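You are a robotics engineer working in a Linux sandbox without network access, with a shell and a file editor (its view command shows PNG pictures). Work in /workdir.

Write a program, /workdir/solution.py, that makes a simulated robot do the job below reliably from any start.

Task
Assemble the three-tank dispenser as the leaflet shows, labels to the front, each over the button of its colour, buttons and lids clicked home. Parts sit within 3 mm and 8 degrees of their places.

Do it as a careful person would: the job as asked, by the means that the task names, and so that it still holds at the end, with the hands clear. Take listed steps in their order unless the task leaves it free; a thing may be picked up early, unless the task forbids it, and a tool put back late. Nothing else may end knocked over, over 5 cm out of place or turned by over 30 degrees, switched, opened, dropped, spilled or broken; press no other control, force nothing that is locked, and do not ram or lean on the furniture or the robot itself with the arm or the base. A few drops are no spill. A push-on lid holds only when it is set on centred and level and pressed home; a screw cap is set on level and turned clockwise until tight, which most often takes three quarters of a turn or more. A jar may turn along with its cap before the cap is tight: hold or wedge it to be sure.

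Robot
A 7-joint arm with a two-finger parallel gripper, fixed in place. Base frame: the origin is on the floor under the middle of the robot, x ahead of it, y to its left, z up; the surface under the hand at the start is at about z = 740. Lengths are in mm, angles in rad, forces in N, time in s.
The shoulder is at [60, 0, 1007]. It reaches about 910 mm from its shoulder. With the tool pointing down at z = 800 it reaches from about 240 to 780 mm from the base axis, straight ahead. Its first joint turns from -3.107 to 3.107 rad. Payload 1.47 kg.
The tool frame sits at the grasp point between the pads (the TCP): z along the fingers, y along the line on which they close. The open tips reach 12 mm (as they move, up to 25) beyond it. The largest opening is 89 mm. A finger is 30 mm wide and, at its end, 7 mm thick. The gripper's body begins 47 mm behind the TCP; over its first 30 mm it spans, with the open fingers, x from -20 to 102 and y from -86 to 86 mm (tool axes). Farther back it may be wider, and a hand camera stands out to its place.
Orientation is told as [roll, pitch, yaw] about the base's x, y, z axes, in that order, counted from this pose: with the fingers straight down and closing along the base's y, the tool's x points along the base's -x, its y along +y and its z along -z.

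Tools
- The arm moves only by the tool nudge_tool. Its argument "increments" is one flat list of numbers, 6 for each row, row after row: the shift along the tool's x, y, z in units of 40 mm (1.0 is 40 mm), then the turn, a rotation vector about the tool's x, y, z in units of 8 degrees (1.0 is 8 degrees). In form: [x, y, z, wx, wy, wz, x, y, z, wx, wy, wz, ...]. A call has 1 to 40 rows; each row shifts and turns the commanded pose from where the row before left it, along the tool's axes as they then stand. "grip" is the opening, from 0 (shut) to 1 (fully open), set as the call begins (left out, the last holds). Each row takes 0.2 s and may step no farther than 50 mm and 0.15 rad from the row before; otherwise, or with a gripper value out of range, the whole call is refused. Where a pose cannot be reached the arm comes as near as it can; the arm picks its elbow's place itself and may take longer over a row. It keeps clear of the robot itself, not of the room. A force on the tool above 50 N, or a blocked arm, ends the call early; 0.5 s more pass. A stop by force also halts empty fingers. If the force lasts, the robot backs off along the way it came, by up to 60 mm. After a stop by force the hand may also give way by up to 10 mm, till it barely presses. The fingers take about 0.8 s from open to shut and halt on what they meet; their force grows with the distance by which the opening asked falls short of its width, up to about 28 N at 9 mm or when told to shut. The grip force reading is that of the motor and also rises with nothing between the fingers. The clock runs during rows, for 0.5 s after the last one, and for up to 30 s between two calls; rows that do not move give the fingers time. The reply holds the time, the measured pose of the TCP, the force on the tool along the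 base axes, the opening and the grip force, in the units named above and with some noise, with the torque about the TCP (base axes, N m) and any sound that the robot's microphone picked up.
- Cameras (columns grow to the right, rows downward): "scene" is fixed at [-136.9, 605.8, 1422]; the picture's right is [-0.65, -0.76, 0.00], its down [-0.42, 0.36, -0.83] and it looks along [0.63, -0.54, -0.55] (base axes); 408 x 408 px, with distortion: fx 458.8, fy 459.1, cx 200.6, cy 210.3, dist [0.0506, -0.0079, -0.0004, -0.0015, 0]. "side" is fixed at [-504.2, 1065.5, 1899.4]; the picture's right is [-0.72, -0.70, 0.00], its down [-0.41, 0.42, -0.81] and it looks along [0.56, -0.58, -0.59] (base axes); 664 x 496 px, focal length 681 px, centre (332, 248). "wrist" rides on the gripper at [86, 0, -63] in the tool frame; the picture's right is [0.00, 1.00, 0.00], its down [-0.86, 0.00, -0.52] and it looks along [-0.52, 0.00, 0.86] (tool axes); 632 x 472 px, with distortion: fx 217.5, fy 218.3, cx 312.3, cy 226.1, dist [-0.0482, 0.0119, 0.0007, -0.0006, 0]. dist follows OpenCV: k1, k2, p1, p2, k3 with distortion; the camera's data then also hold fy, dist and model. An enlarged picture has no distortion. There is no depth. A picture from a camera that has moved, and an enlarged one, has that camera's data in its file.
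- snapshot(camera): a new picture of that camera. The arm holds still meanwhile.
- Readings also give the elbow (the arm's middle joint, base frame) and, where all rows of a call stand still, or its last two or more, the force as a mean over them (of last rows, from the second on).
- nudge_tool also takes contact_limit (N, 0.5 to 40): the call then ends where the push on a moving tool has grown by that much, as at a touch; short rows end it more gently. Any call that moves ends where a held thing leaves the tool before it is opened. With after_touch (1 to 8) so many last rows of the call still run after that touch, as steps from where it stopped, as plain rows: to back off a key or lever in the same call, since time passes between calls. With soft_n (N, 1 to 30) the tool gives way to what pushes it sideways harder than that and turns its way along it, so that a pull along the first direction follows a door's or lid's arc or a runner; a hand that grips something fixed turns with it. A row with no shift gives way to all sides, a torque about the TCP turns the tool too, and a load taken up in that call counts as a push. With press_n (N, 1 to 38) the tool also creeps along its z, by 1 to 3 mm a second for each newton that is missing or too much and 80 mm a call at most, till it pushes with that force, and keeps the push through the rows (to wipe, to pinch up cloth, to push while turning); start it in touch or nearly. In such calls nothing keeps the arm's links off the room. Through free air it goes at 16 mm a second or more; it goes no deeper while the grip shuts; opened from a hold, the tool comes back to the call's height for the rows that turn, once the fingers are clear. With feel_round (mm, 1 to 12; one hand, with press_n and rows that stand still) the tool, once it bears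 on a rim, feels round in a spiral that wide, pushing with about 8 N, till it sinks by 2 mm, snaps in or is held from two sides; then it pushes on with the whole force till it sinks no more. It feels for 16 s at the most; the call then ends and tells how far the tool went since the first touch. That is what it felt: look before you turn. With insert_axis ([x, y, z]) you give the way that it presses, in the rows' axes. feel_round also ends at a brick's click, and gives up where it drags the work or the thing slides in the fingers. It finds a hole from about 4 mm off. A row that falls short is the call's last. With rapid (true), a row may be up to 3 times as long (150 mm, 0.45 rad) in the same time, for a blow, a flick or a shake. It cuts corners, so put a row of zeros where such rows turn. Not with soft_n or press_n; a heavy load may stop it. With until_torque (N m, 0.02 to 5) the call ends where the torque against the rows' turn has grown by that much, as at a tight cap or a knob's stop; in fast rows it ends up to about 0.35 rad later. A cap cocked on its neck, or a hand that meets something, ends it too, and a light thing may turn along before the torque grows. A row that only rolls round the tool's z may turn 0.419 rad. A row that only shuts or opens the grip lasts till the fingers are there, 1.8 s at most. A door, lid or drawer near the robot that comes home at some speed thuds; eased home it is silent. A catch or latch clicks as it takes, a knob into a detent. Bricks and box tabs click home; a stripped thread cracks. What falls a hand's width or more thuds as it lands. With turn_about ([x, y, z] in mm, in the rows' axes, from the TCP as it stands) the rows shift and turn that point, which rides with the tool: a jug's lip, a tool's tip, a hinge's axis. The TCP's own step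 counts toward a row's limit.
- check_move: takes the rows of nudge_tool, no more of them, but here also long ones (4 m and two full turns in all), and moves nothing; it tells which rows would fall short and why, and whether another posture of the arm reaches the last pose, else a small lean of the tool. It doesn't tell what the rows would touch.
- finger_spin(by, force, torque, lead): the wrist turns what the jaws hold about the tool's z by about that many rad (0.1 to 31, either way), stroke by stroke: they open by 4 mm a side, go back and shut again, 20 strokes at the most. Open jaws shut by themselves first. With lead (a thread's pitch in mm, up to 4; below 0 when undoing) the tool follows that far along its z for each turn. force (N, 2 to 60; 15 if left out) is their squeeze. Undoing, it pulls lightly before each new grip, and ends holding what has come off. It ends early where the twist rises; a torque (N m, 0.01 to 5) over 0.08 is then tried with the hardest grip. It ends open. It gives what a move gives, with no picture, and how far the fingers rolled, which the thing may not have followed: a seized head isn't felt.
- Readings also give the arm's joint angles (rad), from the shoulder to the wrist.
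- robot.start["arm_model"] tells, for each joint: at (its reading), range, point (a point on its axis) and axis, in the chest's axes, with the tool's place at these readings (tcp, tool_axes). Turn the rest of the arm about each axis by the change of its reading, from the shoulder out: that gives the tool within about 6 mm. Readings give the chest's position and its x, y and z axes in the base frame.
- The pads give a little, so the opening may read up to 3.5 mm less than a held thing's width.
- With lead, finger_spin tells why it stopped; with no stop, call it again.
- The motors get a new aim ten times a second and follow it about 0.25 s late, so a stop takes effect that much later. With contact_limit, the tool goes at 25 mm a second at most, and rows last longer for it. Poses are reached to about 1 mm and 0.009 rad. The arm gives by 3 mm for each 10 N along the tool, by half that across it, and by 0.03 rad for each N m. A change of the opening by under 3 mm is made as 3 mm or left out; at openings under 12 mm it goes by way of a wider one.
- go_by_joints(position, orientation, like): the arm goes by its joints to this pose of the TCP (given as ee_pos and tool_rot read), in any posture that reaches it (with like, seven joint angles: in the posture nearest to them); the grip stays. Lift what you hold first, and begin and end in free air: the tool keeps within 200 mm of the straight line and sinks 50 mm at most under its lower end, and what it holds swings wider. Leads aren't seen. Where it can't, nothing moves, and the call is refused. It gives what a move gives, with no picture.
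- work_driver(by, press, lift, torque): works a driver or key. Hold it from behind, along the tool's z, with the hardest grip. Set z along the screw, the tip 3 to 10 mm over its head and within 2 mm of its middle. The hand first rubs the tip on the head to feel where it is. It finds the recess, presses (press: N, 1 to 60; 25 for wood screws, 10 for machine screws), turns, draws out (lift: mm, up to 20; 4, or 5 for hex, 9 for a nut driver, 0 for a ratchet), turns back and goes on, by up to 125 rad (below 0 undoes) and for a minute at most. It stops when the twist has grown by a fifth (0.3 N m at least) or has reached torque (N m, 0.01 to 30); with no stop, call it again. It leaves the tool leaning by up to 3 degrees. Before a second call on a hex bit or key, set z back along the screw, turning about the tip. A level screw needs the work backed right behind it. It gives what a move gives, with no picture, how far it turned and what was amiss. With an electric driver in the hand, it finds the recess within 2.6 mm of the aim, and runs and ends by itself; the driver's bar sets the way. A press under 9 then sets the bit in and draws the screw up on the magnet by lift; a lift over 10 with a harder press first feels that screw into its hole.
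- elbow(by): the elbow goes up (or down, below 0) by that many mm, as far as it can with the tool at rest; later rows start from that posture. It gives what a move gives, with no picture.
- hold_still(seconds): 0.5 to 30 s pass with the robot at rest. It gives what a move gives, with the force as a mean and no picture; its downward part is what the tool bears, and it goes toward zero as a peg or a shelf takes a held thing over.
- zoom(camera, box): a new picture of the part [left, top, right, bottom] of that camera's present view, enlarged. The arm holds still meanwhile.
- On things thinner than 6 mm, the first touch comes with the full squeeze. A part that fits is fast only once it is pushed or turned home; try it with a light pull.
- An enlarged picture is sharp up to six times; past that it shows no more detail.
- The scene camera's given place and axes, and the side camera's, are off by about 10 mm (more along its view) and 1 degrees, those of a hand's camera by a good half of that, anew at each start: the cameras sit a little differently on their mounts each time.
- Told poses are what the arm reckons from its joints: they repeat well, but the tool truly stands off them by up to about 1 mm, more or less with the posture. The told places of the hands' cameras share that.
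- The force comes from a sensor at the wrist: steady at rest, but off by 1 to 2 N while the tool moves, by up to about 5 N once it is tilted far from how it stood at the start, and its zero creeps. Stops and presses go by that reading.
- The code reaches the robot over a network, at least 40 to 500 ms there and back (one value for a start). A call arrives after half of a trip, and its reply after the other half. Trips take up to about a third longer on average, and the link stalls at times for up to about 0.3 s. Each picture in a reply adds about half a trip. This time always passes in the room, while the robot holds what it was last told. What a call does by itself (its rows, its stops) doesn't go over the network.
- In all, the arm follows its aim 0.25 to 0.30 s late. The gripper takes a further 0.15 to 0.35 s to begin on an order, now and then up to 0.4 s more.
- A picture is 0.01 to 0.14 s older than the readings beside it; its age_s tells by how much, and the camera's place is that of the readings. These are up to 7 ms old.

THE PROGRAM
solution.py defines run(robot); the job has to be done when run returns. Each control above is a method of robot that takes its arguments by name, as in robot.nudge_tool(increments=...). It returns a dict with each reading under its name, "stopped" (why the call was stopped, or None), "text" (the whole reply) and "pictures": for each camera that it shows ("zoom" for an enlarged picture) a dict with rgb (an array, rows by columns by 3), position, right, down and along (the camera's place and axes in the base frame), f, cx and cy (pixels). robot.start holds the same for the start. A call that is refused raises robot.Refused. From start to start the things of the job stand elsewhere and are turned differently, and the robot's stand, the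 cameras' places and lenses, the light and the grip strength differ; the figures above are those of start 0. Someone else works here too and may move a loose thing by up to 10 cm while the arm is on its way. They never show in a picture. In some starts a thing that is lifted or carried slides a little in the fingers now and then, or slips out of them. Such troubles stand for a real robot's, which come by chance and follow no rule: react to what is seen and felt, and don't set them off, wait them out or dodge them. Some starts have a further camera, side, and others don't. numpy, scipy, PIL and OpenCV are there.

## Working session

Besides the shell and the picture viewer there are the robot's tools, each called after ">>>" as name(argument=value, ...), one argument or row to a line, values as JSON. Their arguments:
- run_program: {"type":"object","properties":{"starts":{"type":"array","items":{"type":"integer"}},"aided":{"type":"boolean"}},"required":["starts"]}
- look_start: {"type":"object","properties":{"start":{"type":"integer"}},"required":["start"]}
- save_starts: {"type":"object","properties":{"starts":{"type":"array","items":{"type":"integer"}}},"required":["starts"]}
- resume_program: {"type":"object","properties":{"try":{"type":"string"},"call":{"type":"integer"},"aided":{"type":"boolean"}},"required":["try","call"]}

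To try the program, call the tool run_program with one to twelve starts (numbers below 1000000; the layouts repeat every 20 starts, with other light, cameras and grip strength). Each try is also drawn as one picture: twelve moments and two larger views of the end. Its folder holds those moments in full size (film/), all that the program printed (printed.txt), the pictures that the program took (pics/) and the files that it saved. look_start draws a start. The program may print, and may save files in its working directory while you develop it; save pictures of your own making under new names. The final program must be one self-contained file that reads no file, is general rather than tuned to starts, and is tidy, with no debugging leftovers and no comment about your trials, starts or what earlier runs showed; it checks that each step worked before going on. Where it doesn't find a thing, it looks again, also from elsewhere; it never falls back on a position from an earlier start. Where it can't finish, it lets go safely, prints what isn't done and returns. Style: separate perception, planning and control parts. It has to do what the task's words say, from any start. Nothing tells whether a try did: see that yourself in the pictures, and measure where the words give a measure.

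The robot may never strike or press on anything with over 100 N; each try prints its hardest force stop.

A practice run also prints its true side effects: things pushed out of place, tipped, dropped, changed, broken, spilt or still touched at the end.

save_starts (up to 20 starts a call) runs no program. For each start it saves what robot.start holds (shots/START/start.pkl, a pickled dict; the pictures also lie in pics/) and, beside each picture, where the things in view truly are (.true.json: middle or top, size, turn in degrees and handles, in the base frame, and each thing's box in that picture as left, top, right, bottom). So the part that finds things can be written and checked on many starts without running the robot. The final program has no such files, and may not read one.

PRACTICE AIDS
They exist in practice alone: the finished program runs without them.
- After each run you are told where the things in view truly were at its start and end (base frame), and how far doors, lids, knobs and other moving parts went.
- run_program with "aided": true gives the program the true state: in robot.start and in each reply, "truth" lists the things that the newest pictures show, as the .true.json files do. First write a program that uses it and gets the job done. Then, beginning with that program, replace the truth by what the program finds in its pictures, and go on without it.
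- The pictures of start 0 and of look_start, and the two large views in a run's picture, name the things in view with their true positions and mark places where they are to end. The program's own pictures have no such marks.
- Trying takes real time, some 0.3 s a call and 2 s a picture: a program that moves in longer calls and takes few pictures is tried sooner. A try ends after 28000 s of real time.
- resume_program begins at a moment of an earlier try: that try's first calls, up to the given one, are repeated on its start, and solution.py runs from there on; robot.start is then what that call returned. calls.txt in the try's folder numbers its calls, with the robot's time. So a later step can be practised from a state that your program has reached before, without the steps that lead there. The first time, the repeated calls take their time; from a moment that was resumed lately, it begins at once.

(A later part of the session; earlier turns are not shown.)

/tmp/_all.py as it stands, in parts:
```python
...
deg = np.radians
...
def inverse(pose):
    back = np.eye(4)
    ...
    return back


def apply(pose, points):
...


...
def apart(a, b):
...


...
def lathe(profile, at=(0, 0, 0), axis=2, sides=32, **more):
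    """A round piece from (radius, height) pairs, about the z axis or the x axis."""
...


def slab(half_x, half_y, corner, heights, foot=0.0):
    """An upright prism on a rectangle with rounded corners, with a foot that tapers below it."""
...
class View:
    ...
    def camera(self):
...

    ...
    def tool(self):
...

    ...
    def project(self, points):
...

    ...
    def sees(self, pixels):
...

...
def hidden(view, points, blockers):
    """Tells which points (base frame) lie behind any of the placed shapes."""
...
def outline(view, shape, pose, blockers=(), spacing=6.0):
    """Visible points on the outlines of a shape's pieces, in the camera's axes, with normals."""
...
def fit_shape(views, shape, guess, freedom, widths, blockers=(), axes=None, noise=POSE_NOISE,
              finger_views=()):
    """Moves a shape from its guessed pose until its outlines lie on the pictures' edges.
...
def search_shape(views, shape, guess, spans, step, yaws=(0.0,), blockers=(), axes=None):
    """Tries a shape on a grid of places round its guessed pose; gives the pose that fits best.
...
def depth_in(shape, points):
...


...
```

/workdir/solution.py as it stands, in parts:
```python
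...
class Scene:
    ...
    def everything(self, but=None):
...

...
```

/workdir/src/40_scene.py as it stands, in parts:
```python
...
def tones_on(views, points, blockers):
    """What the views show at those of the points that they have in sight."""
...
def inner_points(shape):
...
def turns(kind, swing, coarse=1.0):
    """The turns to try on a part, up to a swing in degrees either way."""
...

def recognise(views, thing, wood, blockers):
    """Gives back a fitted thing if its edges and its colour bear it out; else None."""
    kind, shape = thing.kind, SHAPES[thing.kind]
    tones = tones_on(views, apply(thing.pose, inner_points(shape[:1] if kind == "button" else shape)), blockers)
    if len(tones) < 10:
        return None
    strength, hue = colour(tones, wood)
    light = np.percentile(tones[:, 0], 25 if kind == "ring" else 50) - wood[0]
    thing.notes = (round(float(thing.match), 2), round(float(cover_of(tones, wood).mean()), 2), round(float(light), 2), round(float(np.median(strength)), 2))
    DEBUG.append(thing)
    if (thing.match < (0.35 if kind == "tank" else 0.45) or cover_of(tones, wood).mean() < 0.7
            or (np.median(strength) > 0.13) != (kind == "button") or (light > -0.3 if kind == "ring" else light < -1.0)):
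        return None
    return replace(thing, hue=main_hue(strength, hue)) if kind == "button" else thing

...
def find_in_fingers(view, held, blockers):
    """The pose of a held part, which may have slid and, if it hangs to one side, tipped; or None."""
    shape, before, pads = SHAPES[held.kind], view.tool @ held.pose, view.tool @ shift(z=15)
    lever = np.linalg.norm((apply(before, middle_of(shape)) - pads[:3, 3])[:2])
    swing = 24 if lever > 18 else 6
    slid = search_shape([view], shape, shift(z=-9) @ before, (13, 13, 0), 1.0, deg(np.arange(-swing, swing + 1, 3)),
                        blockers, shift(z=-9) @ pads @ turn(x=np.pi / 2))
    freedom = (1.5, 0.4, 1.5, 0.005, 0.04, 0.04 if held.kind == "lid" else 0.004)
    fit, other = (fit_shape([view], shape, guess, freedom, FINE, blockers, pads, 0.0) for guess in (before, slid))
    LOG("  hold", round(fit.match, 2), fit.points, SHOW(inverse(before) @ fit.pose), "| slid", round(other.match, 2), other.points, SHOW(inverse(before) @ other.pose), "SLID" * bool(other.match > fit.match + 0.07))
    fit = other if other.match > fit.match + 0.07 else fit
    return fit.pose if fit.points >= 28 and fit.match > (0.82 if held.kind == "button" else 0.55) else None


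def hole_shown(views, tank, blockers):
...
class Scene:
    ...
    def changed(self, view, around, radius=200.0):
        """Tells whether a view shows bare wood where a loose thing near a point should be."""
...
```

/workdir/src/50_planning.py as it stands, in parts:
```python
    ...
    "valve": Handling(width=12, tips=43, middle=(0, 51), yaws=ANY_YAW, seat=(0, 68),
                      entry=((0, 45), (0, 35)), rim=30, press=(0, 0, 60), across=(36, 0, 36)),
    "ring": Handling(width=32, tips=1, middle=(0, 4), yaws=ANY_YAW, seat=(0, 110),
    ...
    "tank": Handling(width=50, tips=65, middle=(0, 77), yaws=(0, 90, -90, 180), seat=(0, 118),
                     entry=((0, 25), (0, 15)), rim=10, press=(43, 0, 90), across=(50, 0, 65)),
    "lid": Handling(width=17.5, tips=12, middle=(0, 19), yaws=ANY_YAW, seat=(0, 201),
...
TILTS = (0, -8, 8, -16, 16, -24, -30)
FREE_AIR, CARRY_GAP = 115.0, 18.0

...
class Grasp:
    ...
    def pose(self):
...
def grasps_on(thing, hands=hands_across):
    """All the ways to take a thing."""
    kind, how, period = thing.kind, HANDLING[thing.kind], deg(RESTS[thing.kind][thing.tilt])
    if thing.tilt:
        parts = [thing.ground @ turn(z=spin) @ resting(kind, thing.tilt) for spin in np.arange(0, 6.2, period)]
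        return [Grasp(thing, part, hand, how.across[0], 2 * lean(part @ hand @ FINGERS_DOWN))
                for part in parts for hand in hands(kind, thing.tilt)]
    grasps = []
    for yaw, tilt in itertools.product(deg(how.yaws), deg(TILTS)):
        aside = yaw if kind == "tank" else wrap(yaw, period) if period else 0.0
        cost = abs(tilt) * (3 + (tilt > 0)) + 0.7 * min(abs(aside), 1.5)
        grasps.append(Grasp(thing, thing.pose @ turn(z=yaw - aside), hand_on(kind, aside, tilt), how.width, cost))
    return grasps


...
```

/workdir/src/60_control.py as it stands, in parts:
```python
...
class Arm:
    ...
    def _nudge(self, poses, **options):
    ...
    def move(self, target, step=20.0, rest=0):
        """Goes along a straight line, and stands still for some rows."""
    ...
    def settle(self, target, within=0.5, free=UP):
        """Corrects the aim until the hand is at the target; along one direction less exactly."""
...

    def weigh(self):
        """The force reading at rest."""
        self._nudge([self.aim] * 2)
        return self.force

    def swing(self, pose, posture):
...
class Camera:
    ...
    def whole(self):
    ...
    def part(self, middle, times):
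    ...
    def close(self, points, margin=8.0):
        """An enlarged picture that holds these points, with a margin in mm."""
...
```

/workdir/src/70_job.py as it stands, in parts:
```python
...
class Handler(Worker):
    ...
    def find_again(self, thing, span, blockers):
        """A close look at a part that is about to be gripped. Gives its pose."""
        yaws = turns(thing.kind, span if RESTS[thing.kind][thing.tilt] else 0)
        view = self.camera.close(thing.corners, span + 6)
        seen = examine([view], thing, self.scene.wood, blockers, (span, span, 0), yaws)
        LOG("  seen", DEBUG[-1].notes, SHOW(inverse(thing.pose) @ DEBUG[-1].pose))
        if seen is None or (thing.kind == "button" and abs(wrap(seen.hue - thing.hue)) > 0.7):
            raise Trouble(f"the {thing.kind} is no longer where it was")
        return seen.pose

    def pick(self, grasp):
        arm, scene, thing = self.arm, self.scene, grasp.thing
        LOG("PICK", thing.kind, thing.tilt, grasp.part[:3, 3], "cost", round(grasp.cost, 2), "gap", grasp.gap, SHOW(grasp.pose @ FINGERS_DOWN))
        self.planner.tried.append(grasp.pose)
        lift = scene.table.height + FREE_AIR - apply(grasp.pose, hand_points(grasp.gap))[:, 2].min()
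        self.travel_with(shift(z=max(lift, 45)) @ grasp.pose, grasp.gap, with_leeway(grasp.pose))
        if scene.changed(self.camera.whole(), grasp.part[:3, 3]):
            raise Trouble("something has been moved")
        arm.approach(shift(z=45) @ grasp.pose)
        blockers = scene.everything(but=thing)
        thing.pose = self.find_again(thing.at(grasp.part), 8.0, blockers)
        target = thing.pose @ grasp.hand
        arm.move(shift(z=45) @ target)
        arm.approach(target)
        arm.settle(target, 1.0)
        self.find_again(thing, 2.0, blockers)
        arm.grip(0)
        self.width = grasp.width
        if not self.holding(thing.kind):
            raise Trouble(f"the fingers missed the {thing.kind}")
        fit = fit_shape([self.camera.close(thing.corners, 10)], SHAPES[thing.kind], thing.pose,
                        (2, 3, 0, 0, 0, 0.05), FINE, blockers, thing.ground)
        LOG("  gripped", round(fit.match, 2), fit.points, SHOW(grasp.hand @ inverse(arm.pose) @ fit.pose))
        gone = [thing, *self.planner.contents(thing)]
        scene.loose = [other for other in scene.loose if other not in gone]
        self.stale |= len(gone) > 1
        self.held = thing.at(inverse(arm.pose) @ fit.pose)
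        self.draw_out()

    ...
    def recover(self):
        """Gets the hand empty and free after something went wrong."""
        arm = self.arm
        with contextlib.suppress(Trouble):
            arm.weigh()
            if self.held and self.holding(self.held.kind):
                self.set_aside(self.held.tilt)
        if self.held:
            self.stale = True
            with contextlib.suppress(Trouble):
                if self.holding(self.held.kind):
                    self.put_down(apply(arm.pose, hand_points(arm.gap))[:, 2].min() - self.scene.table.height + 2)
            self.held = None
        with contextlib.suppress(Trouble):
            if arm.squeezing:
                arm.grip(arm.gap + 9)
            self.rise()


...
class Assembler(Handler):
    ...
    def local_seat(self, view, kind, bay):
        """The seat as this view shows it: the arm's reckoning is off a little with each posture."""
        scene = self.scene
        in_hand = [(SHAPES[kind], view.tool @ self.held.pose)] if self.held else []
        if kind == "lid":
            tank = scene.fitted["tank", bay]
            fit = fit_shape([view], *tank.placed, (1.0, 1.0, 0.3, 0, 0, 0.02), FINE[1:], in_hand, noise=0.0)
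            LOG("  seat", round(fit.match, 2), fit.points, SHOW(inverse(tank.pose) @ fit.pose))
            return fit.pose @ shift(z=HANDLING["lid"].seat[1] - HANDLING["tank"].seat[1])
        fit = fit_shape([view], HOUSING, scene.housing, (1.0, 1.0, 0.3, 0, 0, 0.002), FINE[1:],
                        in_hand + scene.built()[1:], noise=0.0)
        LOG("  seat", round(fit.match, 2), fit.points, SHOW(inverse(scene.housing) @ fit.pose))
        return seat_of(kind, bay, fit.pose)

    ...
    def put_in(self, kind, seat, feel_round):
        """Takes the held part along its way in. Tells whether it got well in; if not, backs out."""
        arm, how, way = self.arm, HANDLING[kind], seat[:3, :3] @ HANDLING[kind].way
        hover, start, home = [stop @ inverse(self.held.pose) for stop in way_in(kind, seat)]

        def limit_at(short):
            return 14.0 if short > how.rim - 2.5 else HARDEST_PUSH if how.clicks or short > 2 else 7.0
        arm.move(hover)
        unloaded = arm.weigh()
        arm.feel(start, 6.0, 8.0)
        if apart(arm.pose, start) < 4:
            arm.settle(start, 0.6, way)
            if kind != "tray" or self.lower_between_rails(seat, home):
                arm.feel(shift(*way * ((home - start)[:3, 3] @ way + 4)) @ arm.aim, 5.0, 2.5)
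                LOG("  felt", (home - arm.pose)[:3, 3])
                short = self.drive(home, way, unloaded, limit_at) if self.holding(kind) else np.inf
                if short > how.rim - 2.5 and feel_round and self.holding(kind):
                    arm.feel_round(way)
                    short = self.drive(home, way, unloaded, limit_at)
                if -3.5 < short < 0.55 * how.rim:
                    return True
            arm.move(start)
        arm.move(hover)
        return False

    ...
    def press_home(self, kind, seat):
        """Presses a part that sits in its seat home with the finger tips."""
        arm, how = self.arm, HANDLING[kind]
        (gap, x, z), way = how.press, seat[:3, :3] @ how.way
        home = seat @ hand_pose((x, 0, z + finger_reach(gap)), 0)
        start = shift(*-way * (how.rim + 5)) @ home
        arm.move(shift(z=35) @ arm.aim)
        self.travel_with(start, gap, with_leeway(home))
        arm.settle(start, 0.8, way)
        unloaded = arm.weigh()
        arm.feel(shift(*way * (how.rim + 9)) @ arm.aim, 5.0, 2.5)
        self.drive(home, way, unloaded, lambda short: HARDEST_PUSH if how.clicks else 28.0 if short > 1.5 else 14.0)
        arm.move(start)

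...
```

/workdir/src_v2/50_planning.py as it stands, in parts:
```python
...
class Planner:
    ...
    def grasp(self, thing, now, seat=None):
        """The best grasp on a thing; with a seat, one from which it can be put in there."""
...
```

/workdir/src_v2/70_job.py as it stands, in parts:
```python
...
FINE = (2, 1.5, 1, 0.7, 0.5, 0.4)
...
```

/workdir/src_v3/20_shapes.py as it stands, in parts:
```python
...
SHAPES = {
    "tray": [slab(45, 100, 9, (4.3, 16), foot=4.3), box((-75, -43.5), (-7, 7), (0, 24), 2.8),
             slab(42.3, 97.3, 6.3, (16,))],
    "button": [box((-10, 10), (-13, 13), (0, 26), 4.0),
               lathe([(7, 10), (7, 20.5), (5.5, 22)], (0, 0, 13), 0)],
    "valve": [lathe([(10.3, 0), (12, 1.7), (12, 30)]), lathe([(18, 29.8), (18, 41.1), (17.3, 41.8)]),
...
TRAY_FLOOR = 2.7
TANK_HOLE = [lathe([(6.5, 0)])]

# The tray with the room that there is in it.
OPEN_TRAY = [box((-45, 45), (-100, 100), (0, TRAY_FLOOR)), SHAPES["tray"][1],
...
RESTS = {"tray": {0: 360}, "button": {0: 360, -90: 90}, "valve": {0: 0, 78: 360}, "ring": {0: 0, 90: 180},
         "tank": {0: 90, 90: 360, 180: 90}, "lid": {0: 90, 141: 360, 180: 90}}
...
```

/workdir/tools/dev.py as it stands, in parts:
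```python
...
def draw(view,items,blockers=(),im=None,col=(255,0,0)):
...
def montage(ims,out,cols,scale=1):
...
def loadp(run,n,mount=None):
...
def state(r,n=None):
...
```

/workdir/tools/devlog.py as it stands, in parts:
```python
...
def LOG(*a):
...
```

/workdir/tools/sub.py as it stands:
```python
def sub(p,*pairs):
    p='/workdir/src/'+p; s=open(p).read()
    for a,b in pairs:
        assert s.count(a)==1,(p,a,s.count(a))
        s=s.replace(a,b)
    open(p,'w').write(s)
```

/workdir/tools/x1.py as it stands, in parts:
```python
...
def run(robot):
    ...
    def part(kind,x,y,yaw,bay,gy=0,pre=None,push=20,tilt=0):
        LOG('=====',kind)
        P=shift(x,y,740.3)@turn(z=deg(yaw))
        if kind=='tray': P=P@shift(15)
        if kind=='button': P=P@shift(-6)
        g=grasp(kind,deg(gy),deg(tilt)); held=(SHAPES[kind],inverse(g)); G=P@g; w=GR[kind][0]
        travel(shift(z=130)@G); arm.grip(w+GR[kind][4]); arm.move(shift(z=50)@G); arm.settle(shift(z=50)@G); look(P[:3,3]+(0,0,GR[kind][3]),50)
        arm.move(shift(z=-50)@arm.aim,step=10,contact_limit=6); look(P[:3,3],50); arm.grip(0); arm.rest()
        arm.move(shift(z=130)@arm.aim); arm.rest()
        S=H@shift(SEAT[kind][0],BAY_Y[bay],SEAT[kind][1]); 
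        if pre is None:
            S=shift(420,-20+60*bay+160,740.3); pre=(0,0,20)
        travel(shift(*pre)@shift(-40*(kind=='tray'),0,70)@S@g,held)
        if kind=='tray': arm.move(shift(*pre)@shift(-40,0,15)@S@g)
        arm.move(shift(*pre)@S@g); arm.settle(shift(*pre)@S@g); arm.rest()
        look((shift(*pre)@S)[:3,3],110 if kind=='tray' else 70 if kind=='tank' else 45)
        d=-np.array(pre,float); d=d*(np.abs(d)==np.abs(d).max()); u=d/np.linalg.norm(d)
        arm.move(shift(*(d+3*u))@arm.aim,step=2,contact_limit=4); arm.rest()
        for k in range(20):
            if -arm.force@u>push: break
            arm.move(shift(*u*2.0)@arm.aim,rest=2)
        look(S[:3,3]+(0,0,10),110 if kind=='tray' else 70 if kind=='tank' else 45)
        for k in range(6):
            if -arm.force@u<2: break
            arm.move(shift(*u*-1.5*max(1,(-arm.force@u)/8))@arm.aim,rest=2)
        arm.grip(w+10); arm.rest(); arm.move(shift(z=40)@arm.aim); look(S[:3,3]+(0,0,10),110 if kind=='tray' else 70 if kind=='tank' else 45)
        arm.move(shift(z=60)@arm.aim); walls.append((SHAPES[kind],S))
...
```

```bash
cd /workdir && cp -r src src_v4 && cat > /tmp/e.py <<'EOF'
exec(open('/workdir/tools/sub.py').read())
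sub('20_shapes.py',
('TANK_HOLE = [lathe([(6.5, 0)])]\n','TANK_HOLE = [lathe([(6.5, 0)])]\nTANK_RIM = [slab(25, 25, 4.6, (90,)), slab(22.75, 22.75, 2.35, (90,))]\n'))
sub('40_scene.py',
('''def recognise(views, thing, wood, blockers):
    """Gives back a fitted thing if its edges and its colour bear it out; else None."""
    kind, shape = thing.kind, SHAPES[thing.kind]
    tones = tones_on(views, apply(thing.pose, inner_points(shape[:1] if kind == "button" else shape)), blockers)
''','''def tones_of(views, thing, blockers):
    """What the views show of a part's body."""
    shape = SHAPES[thing.kind]
    return tones_on(views, apply(thing.pose, inner_points(shape[:1] if thing.kind == "button" else shape)), blockers)


def in_sight(view, thing, blockers):
    """Tells whether a view would show enough of a part to judge whether it is there."""
    return (len(tones_of([view], thing, blockers)) >= 16
            and len(outline(view, SHAPES[thing.kind], thing.pose, blockers)[0]) >= 40)


def recognise(views, thing, wood, blockers):
    """Gives back a fitted thing if its edges and its colour bear it out; else None."""
    kind, tones = thing.kind, tones_of(views, thing, blockers)
'''),
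('''"SLID" * bool(other.match > fit.match + 0.07))
    fit = other if other.match > fit.match + 0.07 else fit
    return fit.pose if fit.points >= 28 and fit.match > (0.82 if held.kind == "button" else 0.55) else None
''','''"SLID" * bool(other.match > fit.match + 0.07))
    least, better = {"button": (0.82, 0.07), "tank": (0.48, 0.1)}.get(held.kind, (0.55, 0.07))
    fit = other if other.match > fit.match + better else fit
    return fit.pose if fit.points >= 28 and fit.match > least else None
'''))
sub('50_planning.py',
('entry=((0, 45), (0, 35)), rim=30','entry=((0, 50), (0, 35)), rim=30'),
('entry=((0, 25), (0, 15)), rim=10','entry=((0, 37), (0, 15)), rim=10'),
('FREE_AIR, CARRY_GAP = 115.0, 18.0','FREE_AIR, CARRY_GAP = 115.0, 27.0'),
('+ 0.7 * min(abs(aside), 1.5)','+ (1.0 if kind == "tank" else 0.7) * min(abs(aside), 1.5)'))
sub('60_control.py',
('''    def weigh(self):
        """The force reading at rest."""
        self._nudge([self.aim] * 2)
        return self.force
''','''    def rest(self):
        """Stands still and gives the force. Stops leave the aim in doubt: a free hand tells it anew."""
        self._nudge([self.aim] * 2)
        if np.linalg.norm(self.force) < 6 and apart(self.aim, self.pose) > 1.5:
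            LOG("  resync", (self.pose - self.aim)[:3, 3])
            self.aim = self.pose.copy()
        return self.force
'''))
sub('70_job.py',
('''        """A close look at a part that is about to be gripped. Gives its pose."""
        yaws = turns(thing.kind, span if RESTS[thing.kind][thing.tilt] else 0)
        view = self.camera.close(thing.corners, span + 6)
''','''        """A close look at a part that is about to be gripped. Gives its pose; if it is hidden, the last seen."""
        yaws = turns(thing.kind, span if RESTS[thing.kind][thing.tilt] else 0)
        view = self.camera.close(thing.corners, span + 6)
        if not in_sight(view, thing, blockers):
            LOG("  hidden")
            return thing.pose
'''),
('''        if scene.changed(self.camera.whole(), grasp.part[:3, 3]):''','''        arm.rest()
        if scene.changed(self.camera.whole(), grasp.part[:3, 3]):'''),
('''            arm.weigh()
            if self.held and''','''            arm.rest()
            if self.held and'''),
('''        if kind == "lid":
            tank = scene.fitted["tank", bay]
            fit = fit_shape([view], *tank.placed, (1.0, 1.0, 0.3, 0, 0, 0.02), FINE[1:], in_hand, noise=0.0)
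''','''        if kind == "lid":
            tank = scene.fitted["tank", bay]
            if in_hand:
                rim = search_shape([view], TANK_RIM, tank.pose, (3, 3, 0), 0.5, deg([-2, 0, 2]), in_hand)
                fit = fit_shape([view], TANK_RIM, rim, (1.0, 1.0, 0.3, 0, 0, 0.02), FINE[2:], in_hand, noise=0.0)
            else:
                fit = fit_shape([view], *tank.placed, (1.0, 1.0, 0.3, 0, 0, 0.02), FINE[1:], noise=0.0)
'''),
('''        arm.move(hover)
        unloaded = arm.weigh()
''','''        arm.move(hover)
        unloaded = arm.rest()
'''),
('''        arm.settle(start, 0.8, way)
        unloaded = arm.weigh()
''','''        unloaded = arm.rest()
        arm.settle(start, 0.8, way)
'''))
EOF
python3 /tmp/e.py; grep -h -A3 "felt" runs/024_start*/log.txt | grep -E "felt" | wc -l; python3 - <<'EOF'
import re,glob
for f in sorted(glob.glob('/workdir/runs/02[2-4]_start*/log.txt')):
    step=''
    out=[]
    for l in open(f):
        if l.startswith('====='): step=l[6:].strip()
        if step.startswith('lid') and ('felt' in l or 'driven' in l): out.append(re.sub(r'\s+',' ',l.strip())[:48])
    if out: print(f[14:26],' | '.join(out)[:400])
EOF
```

```text
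100
022_start0/l felt [-1.22 -0.1 -1.56] | driven: short 0.5 force 19.8 clicks 1 side [-0.6 | felt [ 0.02 0.39 -1.53] | driven: short 0.2 force 20.6 clicks 1 side [ 0.2 | felt [-0.07 -0.23 -1.51] | driven: short 0.2 force 16.9 clicks 1 side [ 0.5
022_start1/l felt [ 0.01 -0.47 -1.98] | driven: short 0.7 force 17.6 clicks 1 side [ 1.0 | felt [-0.18 -0.36 -1.75] | driven: short -0.3 force 25.0 clicks 1 side [0.5 | felt [ 0.02 0.32 -1.39] | driven: short -0.0 force 21.2 clicks 1 side [0.6
022_start3/l felt [-0.71 -0.57 -2.35] | driven: short 0.6 force 24.1 clicks 1 side [-0.3 | felt [-0.69 0.65 -2.03] | driven: short 0.4 force 22.5 clicks 1 side [ 0.0
022_start4/l felt [ 0.65 0.74 -1.2 ] | driven: short -0.1 force 22.4 clicks 1 side [ 0. | felt [-0.51 -0.01 -1.29] | driven: short 0.1 force 22.1 clicks 1 side [ 0.3
022_start6/l felt [-0.46 -0.43 -1.75] | driven: short 0.6 force 21.6 clicks 1 side [ 0.1 | felt [-0.52 0.1 -2.04] | driven: short 0.2 force 22.5 clicks 1 side [-0.4 | felt [ 0.27 -0.08 -2.86] | driven: short 1.5 force 24.8 clicks 1 side [ 0.9
022_start8/l felt [-0.91 -0.49 -1.62] | driven: short 0.3 force 26.1 clicks 1 side [ 0.5 | felt [-0.97 0.12 -1.92] | driven: short 0.6 force 22.1 clicks 1 side [-0.0 | felt [-0.47 -0.22 -2.05] | driven: short 0.9 force 18.4 clicks 1 side [-0.2
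023_start10/ felt [-0.11 -0.12 -2.12] | driven: short 0.7 force 23.3 clicks 1 side [ 0.3 | felt [-0.39 0.05 -1.68] | driven: short 0.4 force 20.2 clicks 1 side [ 0.0 | felt [-0.41 0.36 -1.78] | driven: short 0.3 force 16.2 clicks 1 side [-0.3
023_start11/ felt [-0.24 -0.19 -2.27] | driven: short 0.9 force 20.2 clicks 1 side [-1.6 | felt [-0.78 0.52 -3.14] | driven: short 1.3 force 16.5 clicks 1 side [-1.9 | felt [-0.58 0.49 -2.18] | driven: short 0.4 force 24.2 clicks 1 side [-0.8
023_start14/ felt [-0.51 0.07 -2.31] | driven: short 0.8 force 22.5 clicks 1 side [ 0.6 | felt [ 0.18 -0.43 -1.91] | driven: short 1.0 force 15.9 clicks 1 side [ 0.1 | felt [-0.71 0.31 -2.17] | driven: short 0.8 force 20.1 clicks 1 side [-0.0
023_start3/l felt [-1.13 0.4 -2.56] | driven: short 0.9 force 22.9 clicks 1 side [-0.6 | felt [-0.71 0.47 -2.06] | driven: short 0.2 force 24.5 clicks 1 side [ 0.0 | felt [-0.37 0.25 -2.16] | driven: short 0.7 force 12.6 clicks 1 side [-0.7
023_start4/l felt [-1.25 0.2 -1.68] | driven: short 0.4 force 22.2 clicks 1 side [-0.2 | felt [-0.32 0.24 -1.52] | driven: short 0.2 force 22.9 clicks 1 side [ 0.3 | felt [ 0.26 0.16 -1.64] | driven: short 0.1 force 22.8 clicks 1 side [-0.5
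024_start12/ felt [ 0.58 -0.19 -2.24] | driven: short 0.9 force 22.8 clicks 1 side [ 0.4 | felt [-0.43 0.13 -2.16] | driven: short 0.7 force 19.4 clicks 1 side [-0.3 | felt [-0.24 0.13 -2.25] | driven: short 1.0 force 17.8 clicks 1 side [ 0.5
024_start13/ felt [-0.56 -0.17 -1.95] | driven: short 0.4 force 15.0 clicks 1 side [ 0.2 | felt [-0.79 0.07 -1.93] | driven: short 0.6 force 23.2 clicks 1 side [-0.4 | felt [-0.15 -0.4 -2.17] | driven: short 1.1 force 15.8 clicks 1 side [-0.4
024_start14/ felt [-0.06 -0.31 -6.19] | driven: short 0.8 force 23.3 clicks 1 side [-0.1 | felt [-0.82 0.21 -6.64] | driven: short 5.9 force 15.1 clicks 0 side [-3.1 | felt [-0.92 -0.41 -6.49] | driven: short 5.7 force 14.2 clicks 0 side [-2.9 | driven: short 5.2 force 42.0 clicks 0 side [-5.8 | felt [ 0.4 0.28 -1.68] | driven: short 0.4 force 21.9 clicks 1 side [-0.2 | felt [-0.28 0.43 -2.15] | driven: short 
024_start15/ felt [-0.44 0.08 -1.49] | driven: short 0.2 force 21.6 clicks 1 side [ 0.0 | felt [-0.39 -0.01 -1.39] | driven: short 0.1 force 13.4 clicks 1 side [ 0.4 | felt [ 0.06 0.28 -1.04] | driven: short 0.2 force 19.7 clicks 1 side [-0.1
024_start16/ felt [-1.2 0.21 -2.03] | driven: short 0.6 force 17.5 clicks 1 side [-0.8 | felt [-1.32 0.01 -2.08] | driven: short 0.2 force 24.2 clicks 1 side [-0.2 | felt [-0.25 0.26 -2.26] | driven: short 0.8 force 15.9 clicks 1 side [-0.3
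024_start9/l felt [-0.84 0.26 -1.34] | driven: short 0.3 force 13.5 clicks 1 side [-1.1 | felt [-0.18 0.21 -1.5 ] | driven: short 0.1 force 16.6 clicks 1 side [-0.4 | felt [ 0.03 0.02 -1.38] | driven: short 0.1 force 23.3 clicks 1 side [ 0.2
```

```bash
cd /workdir && cat > /tmp/e.py <<'EOF'
exec(open('/workdir/tools/sub.py').read())
sub('70_job.py',
('return 14.0 if short > how.rim - 2.5 else','return 14.0 if short > how.rim - 3 else'),
('if short > how.rim - 2.5 and feel_round','if short > how.rim - 3 and feel_round'))
EOF
python3 /tmp/e.py; grep -n "weigh" src/*.py; tools/build.sh tools/devlog.py; python3 -m py_compile solution.py && echo ok; cat > /tmp/t.py <<'EOF'
exec(open('/workdir/tools/dev.py').read())
# how often would the part count as hidden at the picks of earlier runs?
import re
for r in sorted(glob.glob('/workdir/runs/024_start*')):
    L=open(r+'/log.txt').read().split('\n'); kind=None; res=[]
    for i,l in enumerate(L):
        if l.startswith('PICK'): kind=l.split()[1]; P=np.array(re.search(r'\[(.*?)\]',l).group(1).split(),float)
        if l.startswith('  seen'):
            n=int(re.match(r'#(\d+)',L[i-1]).group(1))
            d,rig,sc=state(r,n); v=loadp(r,n,rig)
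            c=[t for t in sc.loose if t.kind==kind and np.linalg.norm(t.pose[:3,3]-P)<15]
            if not c: continue
            t=c[0]; B=sc.everything(but=t)
            res.append((kind[:2],len(tones_of([v],t,B)),len(outline(v,SHAPES[kind],t.pose,B)[0])))
    print(r[-12:],' '.join(f'{k}{a}/{b}' for k,a,b in res if a<30 or b<70))
EOF
python3 /tmp/t.py
```

```text
src/30_vision.py:217:    weight = strength * (1 - (offset / (2.5 * width_px + 0.5)) ** 2).clip(0) ** 2
src/30_vision.py:219:    scaled = slopes.T * weight / (1.0 + width_px) ** 2
src/30_vision.py:222:    return damp @ matrix, damp @ vector, len(points), weight.sum()
src/30_vision.py:313:        weight = max(fit.match - 0.35, 0.01) * 2
src/30_vision.py:314:        rows.append(weight * np.c_[-view.camera[:3, :3], np.eye(3)])
src/30_vision.py:315:        values.append(weight * (apply(fit.pose, middle) - guess[:3, :3] @ middle))
ok
/024_start12 bu24/127 bu24/155 bu24/125 bu24/155 bu24/127 bu24/156 va98/65 va0/0 va0/0
/024_start13 bu24/121 bu24/148 bu24/121 bu24/147 bu24/119 bu24/148 bu24/120 bu24/148
/024_start14 bu24/173 bu24/222 bu24/126 bu24/133 bu24/127 bu24/140 bu24/126 bu24/157
/024_start15 tr0/0 tr0/0 tr0/0 tr0/0 tr0/0 tr0/0 tr0/0 tr0/0 bu24/128 bu24/129 bu24/155 bu24/127 bu24/156
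/024_start16 bu24/127 bu24/136 bu24/128 bu24/146 bu24/128 bu24/144
s/024_start9 bu24/161 bu24/198 bu24/130 bu24/153 bu24/128 bu24/154 bu24/128 bu24/139
```

```bash
cd /workdir && cat > /tmp/t.py <<'EOF'
exec(open('/workdir/tools/dev.py').read())
ims=[]
for r,n,kind in (('/workdir/runs/024_start15',58,'tray'),('/workdir/runs/024_start12',386,'valve')):
    d,rig,sc=state(r,n); v=loadp(r,n,rig)
    t=min([t for t in sc.loose if t.kind==kind],key=lambda t:apart(t.pose,v.tool))
    print(v.camera[:3,3],v.tool[:3,3],t.pose[:3,3])
    pts=apply(t.pose,inner_points(SHAPES[kind]))
    print('sees',v.sees(v.project(pts)).mean())
    for s,p in sc.everything(but=t):
        h=hidden(v,pts,[(s,p)]).mean()
        if h>0: print('  hidden by',len(s),p[:3,3],h, 'eye depth',depth_in(s,apply(inverse(p),v.camera[None,:3,3])))
    im=draw(v,[(SHAPES[kind],t.pose)]); ims.append(im); ims.append(v.valid*200)
montage(ims,'/tmp/a.png',2,0.7)
EOF
python3 /tmp/t.py
```

```text
[682.92 199.9  829.61] [602.65 205.53 768.33] [538.27 204.81 740.  ]
sees 0.38235294117647056
  hidden by 3 [692.8  180.86 740.  ] 1.0 eye depth [-0.39]
[ 613.17 -174.74  876.83] [ 701.29 -179.25  808.12] [ 701.16 -179.35  740.  ]
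sees 0.9201388888888888
  hidden by 20 [ 601.59 -154.82  740.  ] 1.0 eye depth [14.95]
```

View /tmp/a.png

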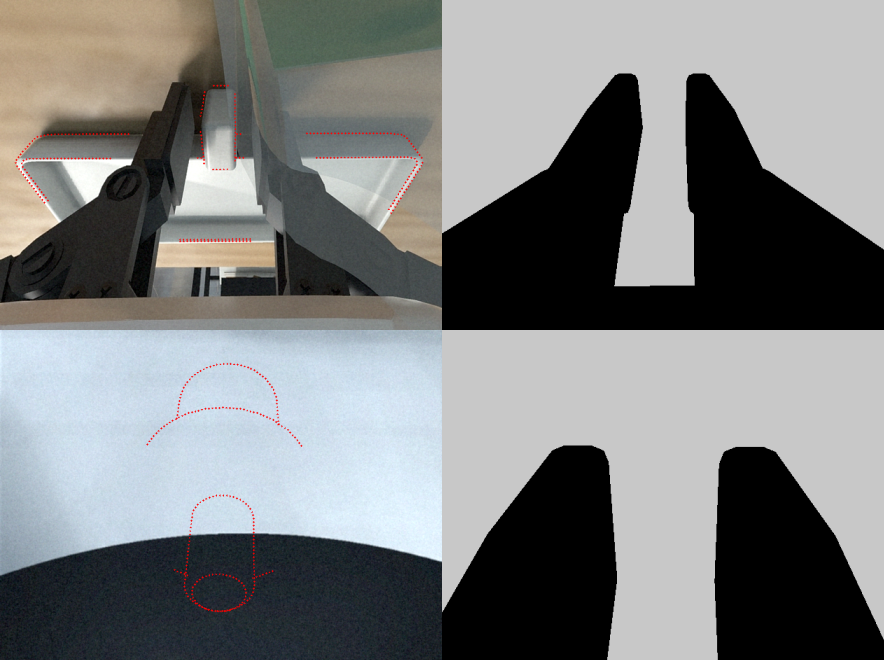

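>>> run_program(
  starts=[17,18,19,2,5,15],
  aided=true,
)

```text
start 17: the program ran to its end; ended at 983 s after 708 calls; force stops 0; side effects: none; picture: runs/025_start17/film.png
truly, at the start (base frame, mm): drip tray middle [599.0, -45.0, 752.0], turned -119.0 degrees; valve middle [497.0, -463.0, 770.0], turned 161.0 degrees; seal ring middle [372.0, -523.0, 744.0], turned -140.0 degrees; green label tank middle [643.0, -217.0, 785.0], turned -133.0 degrees; valve middle [15.0, -694.0, 770.0], turned 145.0 degrees; seal ring middle [400.0, -113.0, 744.0], turned -143.0 degrees; yellow label tank middle [551.0, -317.0, 785.0], turned -174.0 degrees; valve middle [105.0, -646.0, 770.0], turned -60.0 degrees; pink label tank middle [773.0, -143.0, 785.0], turned 110.0 degrees; green push button middle [59.0, -481.0, 753.0], turned -122.0 degrees; tank lid middle [189.0, -489.0, 752.0], turned -173.0 degrees; yellow push button middle [39.0, -547.0, 753.0], turned -126.0 degrees; tank lid middle [162.0, -577.0, 752.0], turned -131.0 degrees; pink push button middle [146.0, -371.0, 753.0], turned -125.0 degrees; tank lid middle [-9.0, -591.0, 752.0], turned 147.0 degrees
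truly, at the end (base frame, mm): drip tray middle [361.0, -369.0, 757.0], turned -135.0 degrees; valve middle [329.0, -449.0, 838.0], turned 101.0 degrees; seal ring middle [329.0, -449.0, 854.0], turned -140.0 degrees; green label tank middle [442.0, -337.0, 903.0], turned -135.0 degrees; valve middle [385.0, -393.0, 838.0], turned 160.0 degrees; seal ring middle [442.0, -336.0, 854.0], turned -109.0 degrees; yellow label tank middle [386.0, -394.0, 903.0], turned -135.0 degrees; valve middle [442.0, -336.0, 838.0], turned 11.0 degrees; seal ring middle [385.0, -393.0, 854.0], turned -177.0 degrees; pink label tank middle [330.0, -449.0, 903.0], turned -135.0 degrees; green push button middle [414.0, -307.0, 824.0], turned -135.0 degrees; tank lid middle [330.0, -449.0, 954.0], turned 135.0 degrees; yellow push button middle [357.0, -364.0, 824.0], turned -135.0 degrees; tank lid middle [386.0, -394.0, 954.0], turned -135.0 degrees; pink push button middle [300.0, -421.0, 824.0], turned -135.0 degrees; tank lid middle [442.0, -337.0, 954.0], turned -135.0 degrees
The dispenser is assembled.

start 18: the program ran to its end; ended at 1437 s after 808 calls; force stops 0; side effects: none; picture: runs/025_start18/film.png
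truly, at the start (base frame, mm): drip tray middle [387.0, 162.0, 752.0], turned 75.0 degrees; valve middle [564.0, -427.0, 770.0], turned 55.0 degrees; seal ring middle [691.0, 5.0, 744.0], turned -24.0 degrees; green label tank middle [686.0, 144.0, 785.0], turned -73.0 degrees; seal ring middle [461.0, 349.0, 744.0], turned 87.0 degrees; yellow label tank middle [523.0, 138.0, 785.0], turned -65.0 degrees; valve middle [533.0, -562.0, 770.0], turned 36.0 degrees; seal ring middle [696.0, 212.0, 744.0], turned 18.0 degrees; pink label tank middle [549.0, 271.0, 785.0], turned -65.0 degrees; green push button middle [419.0, -247.0, 753.0], turned -95.0 degrees; tank lid middle [398.0, -176.0, 752.0], turned -126.0 degrees; yellow push button middle [374.0, -367.0, 753.0], turned -55.0 degrees; tank lid middle [492.0, -294.0, 752.0], turned -73.0 degrees; pink push button middle [405.0, -297.0, 753.0], turned -68.0 degrees; tank lid middle [433.0, -478.0, 752.0], turned -54.0 degrees
truly, at the end (base frame, mm): drip tray middle [516.0, -105.0, 757.0], turned -90.0 degrees; valve middle [550.0, -25.0, 838.0], turned 56.0 degrees; seal ring middle [549.0, -105.0, 854.0], turned 7.0 degrees; green label tank middle [550.0, -25.0, 903.0], turned -90.0 degrees; valve middle [550.0, -185.0, 838.0], turned -12.0 degrees; seal ring middle [550.0, -26.0, 854.0], turned -19.0 degrees; yellow label tank middle [549.0, -105.0, 903.0], turned -90.0 degrees; valve middle [549.0, -105.0, 838.0], turned 56.0 degrees; seal ring middle [550.0, -186.0, 854.0], turned -146.0 degrees; pink label tank middle [550.0, -186.0, 903.0], turned -90.0 degrees; green push button middle [510.0, -25.0, 824.0], turned -90.0 degrees; tank lid middle [550.0, -25.0, 954.0], turned 0.0 degrees;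 yellow push button middle [510.0, -105.0, 824.0], turned -90.0 degrees; tank lid middle [549.0, -105.0, 954.0], turned -90.0 degrees; pink push button middle [510.0, -185.0, 824.0], turned -90.0 degrees; tank lid middle [550.0, -186.0, 954.0], turned -90.0 degrees
The dispenser is assembled.

start 19: the program ran to its end; ended at 886 s after 612 calls; force stops 0; side effects: none; picture: runs/025_start19/film.png
truly, at the start (base frame, mm): drip tray middle [499.0, -22.0, 752.0], turned 52.0 degrees; valve middle [334.0, -178.0, 770.0], turned -108.0 degrees; seal ring middle [460.0, -401.0, 744.0], turned 140.0 degrees; green label tank middle [675.0, -236.0, 785.0], turned -128.0 degrees; valve middle [173.0, -539.0, 770.0], turned 100.0 degrees; seal ring middle [639.0, -91.0, 744.0], turned -26.0 degrees; yellow label tank middle [500.0, -199.0, 785.0], turned -136.0 degrees; valve middle [411.0, -463.0, 770.0], turned -86.0 degrees; seal ring middle [716.0, -71.0, 744.0], turned 66.0 degrees; pink label tank middle [736.0, -165.0, 785.0], turned -11.0 degrees; green push button middle [73.0, -385.0, 753.0], turned -121.0 degrees; tank lid middle [218.0, -408.0, 752.0], turned -132.0 degrees; yellow push button middle [27.0, -416.0, 753.0], turned -106.0 degrees; tank lid middle [137.0, -468.0, 752.0], turned -112.0 degrees; pink push button middle [161.0, -371.0, 753.0], turned -123.0 degrees; tank lid middle [33.0, -545.0, 752.0], turned -71.0 degrees
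truly, at the end (base frame, mm): drip tray middle [361.0, -298.0, 757.0], turned -135.0 degrees; valve middle [442.0, -265.0, 838.0], turned 140.0 degrees; seal ring middle [328.0, -378.0, 854.0], turned 19.0 degrees; green label tank middle [441.0, -265.0, 903.0], turned -135.0 degrees; valve middle [385.0, -322.0, 838.0], turned 168.0 degrees; seal ring middle [442.0, -265.0, 854.0], turned -37.0 degrees; yellow label tank middle [385.0, -323.0, 903.0], turned -135.0 degrees; valve middle [328.0, -378.0, 838.0], turned -146.0 degrees; seal ring middle [385.0, -322.0, 854.0], turned 65.0 degrees; pink label tank middle [329.0, -379.0, 903.0], turned -135.0 degrees; green push button middle [414.0, -237.0, 824.0], turned -135.0 degrees; tank lid middle [329.0, -379.0, 954.0], turned -135.0 degrees; yellow push button middle [357.0, -293.0, 824.0], turned -135.0 degrees; tank lid middle [441.0, -265.0, 954.0], turned -45.0 degrees; pink push button middle [300.0, -350.0, 824.0], turned -135.0 degrees; tank lid middle [385.0, -323.0, 954.0], turned 45.0 degrees
The dispenser is assembled.

start 2: the program ran to its end; ended at 1067 s after 647 calls; force stops 0; side effects: none; picture: runs/025_start2/film.png
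truly, at the start (base frame, mm): drip tray middle [307.0, 252.0, 752.0], turned -59.0 degrees; valve middle [315.0, -27.0, 770.0], turned 100.0 degrees; seal ring middle [577.0, -86.0, 744.0], turned 58.0 degrees; green label tank middle [584.0, 242.0, 785.0], turned -65.0 degrees; valve middle [570.0, -169.0, 770.0], turned -135.0 degrees; seal ring middle [588.0, 92.0, 744.0], turned -34.0 degrees; yellow label tank middle [500.0, 160.0, 785.0], turned -101.0 degrees; valve middle [442.0, -432.0, 770.0], turned 145.0 degrees; seal ring middle [562.0, 28.0, 744.0], turned 58.0 degrees; pink label tank middle [519.0, 337.0, 785.0], turned 105.0 degrees; green push button middle [252.0, -317.0, 753.0], turned -89.0 degrees; tank lid middle [345.0, -246.0, 752.0], turned -162.0 degrees; yellow push button middle [242.0, -372.0, 753.0], turned -103.0 degrees; tank lid middle [431.0, -336.0, 752.0], turned -80.0 degrees; pink push button middle [311.0, -310.0, 753.0], turned -94.0 degrees; tank lid middle [337.0, -374.0, 752.0], turned -76.0 degrees
truly, at the end (base frame, mm): drip tray middle [416.0, -55.0, 757.0], turned -90.0 degrees; valve middle [451.0, 25.0, 838.0], turned 169.0 degrees; seal ring middle [450.0, -56.0, 854.0], turned -2.0 degrees; green label tank middle [451.0, 25.0, 903.0], turned -90.0 degrees; valve middle [450.0, -136.0, 838.0], turned -169.0 degrees; seal ring middle [450.0, -136.0, 854.0], turned -78.0 degrees; yellow label tank middle [451.0, -56.0, 903.0], turned -90.0 degrees; valve middle [450.0, -56.0, 838.0], turned 169.0 degrees; seal ring middle [450.0, 25.0, 854.0], turned 118.0 degrees; pink label tank middle [450.0, -136.0, 903.0], turned -90.0 degrees; green push button middle [410.0, 25.0, 824.0], turned -90.0 degrees;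 tank lid middle [451.0, 25.0, 954.0], turned -90.0 degrees; yellow push button middle [410.0, -55.0, 824.0], turned -90.0 degrees; tank lid middle [451.0, -56.0, 954.0], turned -90.0 degrees; pink push button middle [410.0, -135.0, 824.0], turned -90.0 degrees; tank lid middle [450.0, -136.0, 954.0], turned -90.0 degrees
The dispenser is assembled.

start 5: the program ran to its end; ended at 1139 s after 742 calls; force stops 1, the hardest at 66 N; side effects: none; picture: runs/025_start5/film.png
truly, at the start (base frame, mm): drip tray middle [441.0, 337.0, 752.0], turned 74.0 degrees; valve middle [404.0, 5.0, 770.0], turned 71.0 degrees; seal ring middle [685.0, 2.0, 744.0], turned -43.0 degrees; green label tank middle [675.0, 193.0, 785.0], turned -72.0 degrees; valve middle [540.0, -266.0, 770.0], turned 160.0 degrees; seal ring middle [653.0, 76.0, 744.0], turned 38.0 degrees; yellow label tank middle [589.0, 194.0, 785.0], turned -104.0 degrees; valve middle [666.0, -146.0, 770.0], turned 92.0 degrees; seal ring middle [397.0, 90.0, 744.0], turned -59.0 degrees; pink label tank middle [572.0, 384.0, 785.0], turned -12.0 degrees; green push button middle [415.0, -314.0, 753.0], turned -118.0 degrees; tank lid middle [363.0, -181.0, 752.0], turned -81.0 degrees; yellow push button middle [392.0, -390.0, 753.0], turned -81.0 degrees; tank lid middle [510.0, -353.0, 752.0], turned -17.0 degrees; pink push button middle [333.0, -252.0, 753.0], turned -96.0 degrees; tank lid middle [410.0, -467.0, 752.0], turned -48.0 degrees
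truly, at the end (base frame, mm): drip tray middle [516.0, -56.0, 757.0], turned -90.0 degrees; valve middle [550.0, -55.0, 838.0], turned 71.0 degrees; seal ring middle [550.0, -135.0, 854.0], turned 18.0 degrees; green label tank middle [550.0, 26.0, 903.0], turned -90.0 degrees; valve middle [550.0, 25.0, 838.0], turned -146.0 degrees; seal ring middle [550.0, 25.0, 854.0], turned 70.0 degrees; yellow label tank middle [550.0, -56.0, 903.0], turned -90.0 degrees; valve middle [550.0, -135.0, 838.0], turned 49.0 degrees; seal ring middle [550.0, -56.0, 854.0], turned -7.0 degrees; pink label tank middle [551.0, -135.0, 903.0], turned -90.0 degrees; green push button middle [510.0, 25.0, 824.0], turned -90.0 degrees; tank lid middle [550.0, 26.0, 954.0], turned 0.0 degrees; yellow push button middle [510.0, -55.0, 824.0], turned -90.0 degrees; tank lid middle [550.0, -56.0, 954.0], turned 0.0 degrees; pink push button middle [510.0, -135.0, 824.0], turned -90.0 degrees; tank lid middle [551.0, -135.0, 954.0], turned -90.0 degrees
The dispenser is assembled.

start 15: the program ran to its end; ended at 899 s after 600 calls; force stops 0; side effects: none; picture: runs/025_start15/film.png
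truly, at the start (base frame, mm): drip tray middle [552.0, 206.0, 752.0], turned 91.0 degrees; valve middle [631.0, -384.0, 770.0], turned -135.0 degrees; seal ring middle [776.0, 131.0, 744.0], turned -36.0 degrees; green label tank middle [692.0, 181.0, 785.0], turned -80.0 degrees; valve middle [707.0, -71.0, 770.0], turned 44.0 degrees; seal ring middle [532.0, 386.0, 744.0], turned -135.0 degrees; yellow label tank middle [756.0, 42.0, 785.0], turned -126.0 degrees; valve middle [455.0, -548.0, 770.0], turned 64.0 degrees; seal ring middle [779.0, -173.0, 744.0], turned 47.0 degrees; pink label tank middle [763.0, 245.0, 785.0], turned -92.0 degrees; green push button middle [559.0, -400.0, 753.0], turned -103.0 degrees; tank lid middle [461.0, -248.0, 752.0], turned -96.0 degrees; yellow push button middle [555.0, -486.0, 753.0], turned -99.0 degrees; tank lid middle [641.0, -299.0, 752.0], turned -61.0 degrees; pink push button middle [506.0, -342.0, 753.0], turned -59.0 degrees; tank lid middle [622.0, -522.0, 752.0], turned -11.0 degrees
truly, at the end (base frame, mm): drip tray middle [616.0, -106.0, 757.0], turned -90.0 degrees; valve middle [650.0, -26.0, 838.0], turned -129.0 degrees; seal ring middle [650.0, -105.0, 854.0], turned -66.0 degrees; green label tank middle [651.0, -25.0, 903.0], turned -90.0 degrees; valve middle [650.0, -185.0, 838.0], turned -129.0 degrees; seal ring middle [650.0, -26.0, 854.0], turned 150.0 degrees; yellow label tank middle [651.0, -106.0, 903.0], turned -90.0 degrees; valve middle [650.0, -106.0, 838.0], turned 79.0 degrees; seal ring middle [650.0, -185.0, 854.0], turned 106.0 degrees; pink label tank middle [651.0, -186.0, 903.0], turned -91.0 degrees; green push button middle [610.0, -25.0, 824.0], turned -90.0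 degrees; tank lid middle [651.0, -25.0, 954.0], turned -90.0 degrees; yellow push button middle [610.0, -105.0, 824.0], turned -90.0 degrees; tank lid middle [651.0, -106.0, 954.0], turned -90.0 degrees; pink push button middle [610.0, -185.0, 824.0], turned -90.0 degrees; tank lid middle [651.0, -186.0, 954.0], turned -1.0 degrees
The dispenser is assembled.
```

```bash
cd /workdir && python3 tools/sum.py runs/025_start*; grep -c resync runs/025_start*/log.txt; cat tools/lg.py
```

```text
## runs/025_start15 END real 1124 cpu 53 calls 600 swings 2 surveys 1
  558 lid 2|SLID 0.59 198 [ 4.07 -0.03  1.22 -0.08 -9.44  0.21] | slid 0.88 198 [ 1.96  0.07  0.47 -0.02  1.43
## runs/025_start17 END real 1181 cpu 80 calls 708 swings 12 surveys 2
  284 ring 0|TROUBLE ring 0 the ring is no longer where it was
  409 ring 2|ASIDE ring 0 
  541 tank 2|ASIDE tank 0 
## runs/025_start18 END real 1554 cpu 131 calls 808 swings 14 surveys 5
  13 |  NOWAY [ 418.73   96.73 1095.83]
  61 tray 1|ASIDE lid 0 
  208 valve 0|TROUBLE valve 0 the valve is no longer where it was
  361 ring 0|TROUBLE ring 0 stopped in row 6: the held thing left the tool
  483 ring 2|TROUBLE ring 2 stopped in row 36: the held thing left the tool
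  533 ring 2|TROUBLE ring 2 stopped in row 21: the held thing left the tool
## runs/025_start19 END real 1057 cpu 51 calls 612 swings 11 surveys 1
  61 tray 1|ASIDE valve 0 
  215 valve 0|SLID 0.72 98 [-1.6   0.04 -2.82 -0.02 -0.36  0.  ] | slid 0.88 97 [-0.98  0.03 -4.14 -0.03 -0.11 -
  442 tank 1|SLID 0.61 180 [-0.1   1.18  2.68 -2.6   0.14  0.  ] | slid 0.75 183 [-0.34  4.38 -2.46  2.1  -0.1 
## runs/025_start2 END real 1175 cpu 52 calls 647 swings 5 surveys 1
  66 tray 1|ASIDE valve 0 
  484 tank 2|ASIDE tank 0 
## runs/025_start5 END real 1343 cpu 84 calls 742 swings 15 surveys 3
  60 tray 1|ASIDE valve 0 
  310 ring 0|TROUBLE ring 0 stopped in row 12: the held thing left the tool
  380 ring 0|stopped in row 3: the force on the tool passed its limit at 66 N (the 
  380 ring 0|TROUBLE ring 0 stopped in row 3: the force on the tool passed its limit at 66 N
  381 ring 0|ASIDE ring 0 
  384 ring 0|SLID 0.48 194 [-1.35 -0.11  1.25  0.08 -4.66 -0.  ] | slid 0.88 188 [ 1.38 -0.11  3.22  0.11  0.7 
runs/025_start15/log.txt:7
runs/025_start17/log.txt:3
runs/025_start18/log.txt:5
runs/025_start19/log.txt:4
runs/025_start2/log.txt:5
runs/025_start5/log.txt:3
import sys,re
f=sys.argv[1]; a=int(sys.argv[2]) if len(sys.argv)>2 else 0; b=int(sys.argv[3]) if len(sys.argv)>3 else 10**9; keep=sys.argv[4] if len(sys.argv)>4 else ''
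n=0
for l in open(f if f.endswith('txt') else f+'/log.txt'):
    m=re.match(r'#(\d+)',l)
    if m: n=int(m.group(1))
    if not a<=n<=b: continue
    if m and re.search(r'snapshot|zoom',l) and 'p' not in keep: continue
    l=l.strip().replace('incre=','').replace(', ',' ').replace('nudge ','')
    l=re.sub(r"(?<![\d.])-?0\.0(?!\d)","0",l)
    if 'J' not in keep: l=re.sub(r' J \[[^\]]*\]','',l); l=re.sub(r' like=\[[^\]]*\]','',l)
    if 'M' not in keep: l=re.sub(r' M \[[^\]]*\]','',l)
    l=re.sub(r" stops so far.*","",l); print(l[:300])
```

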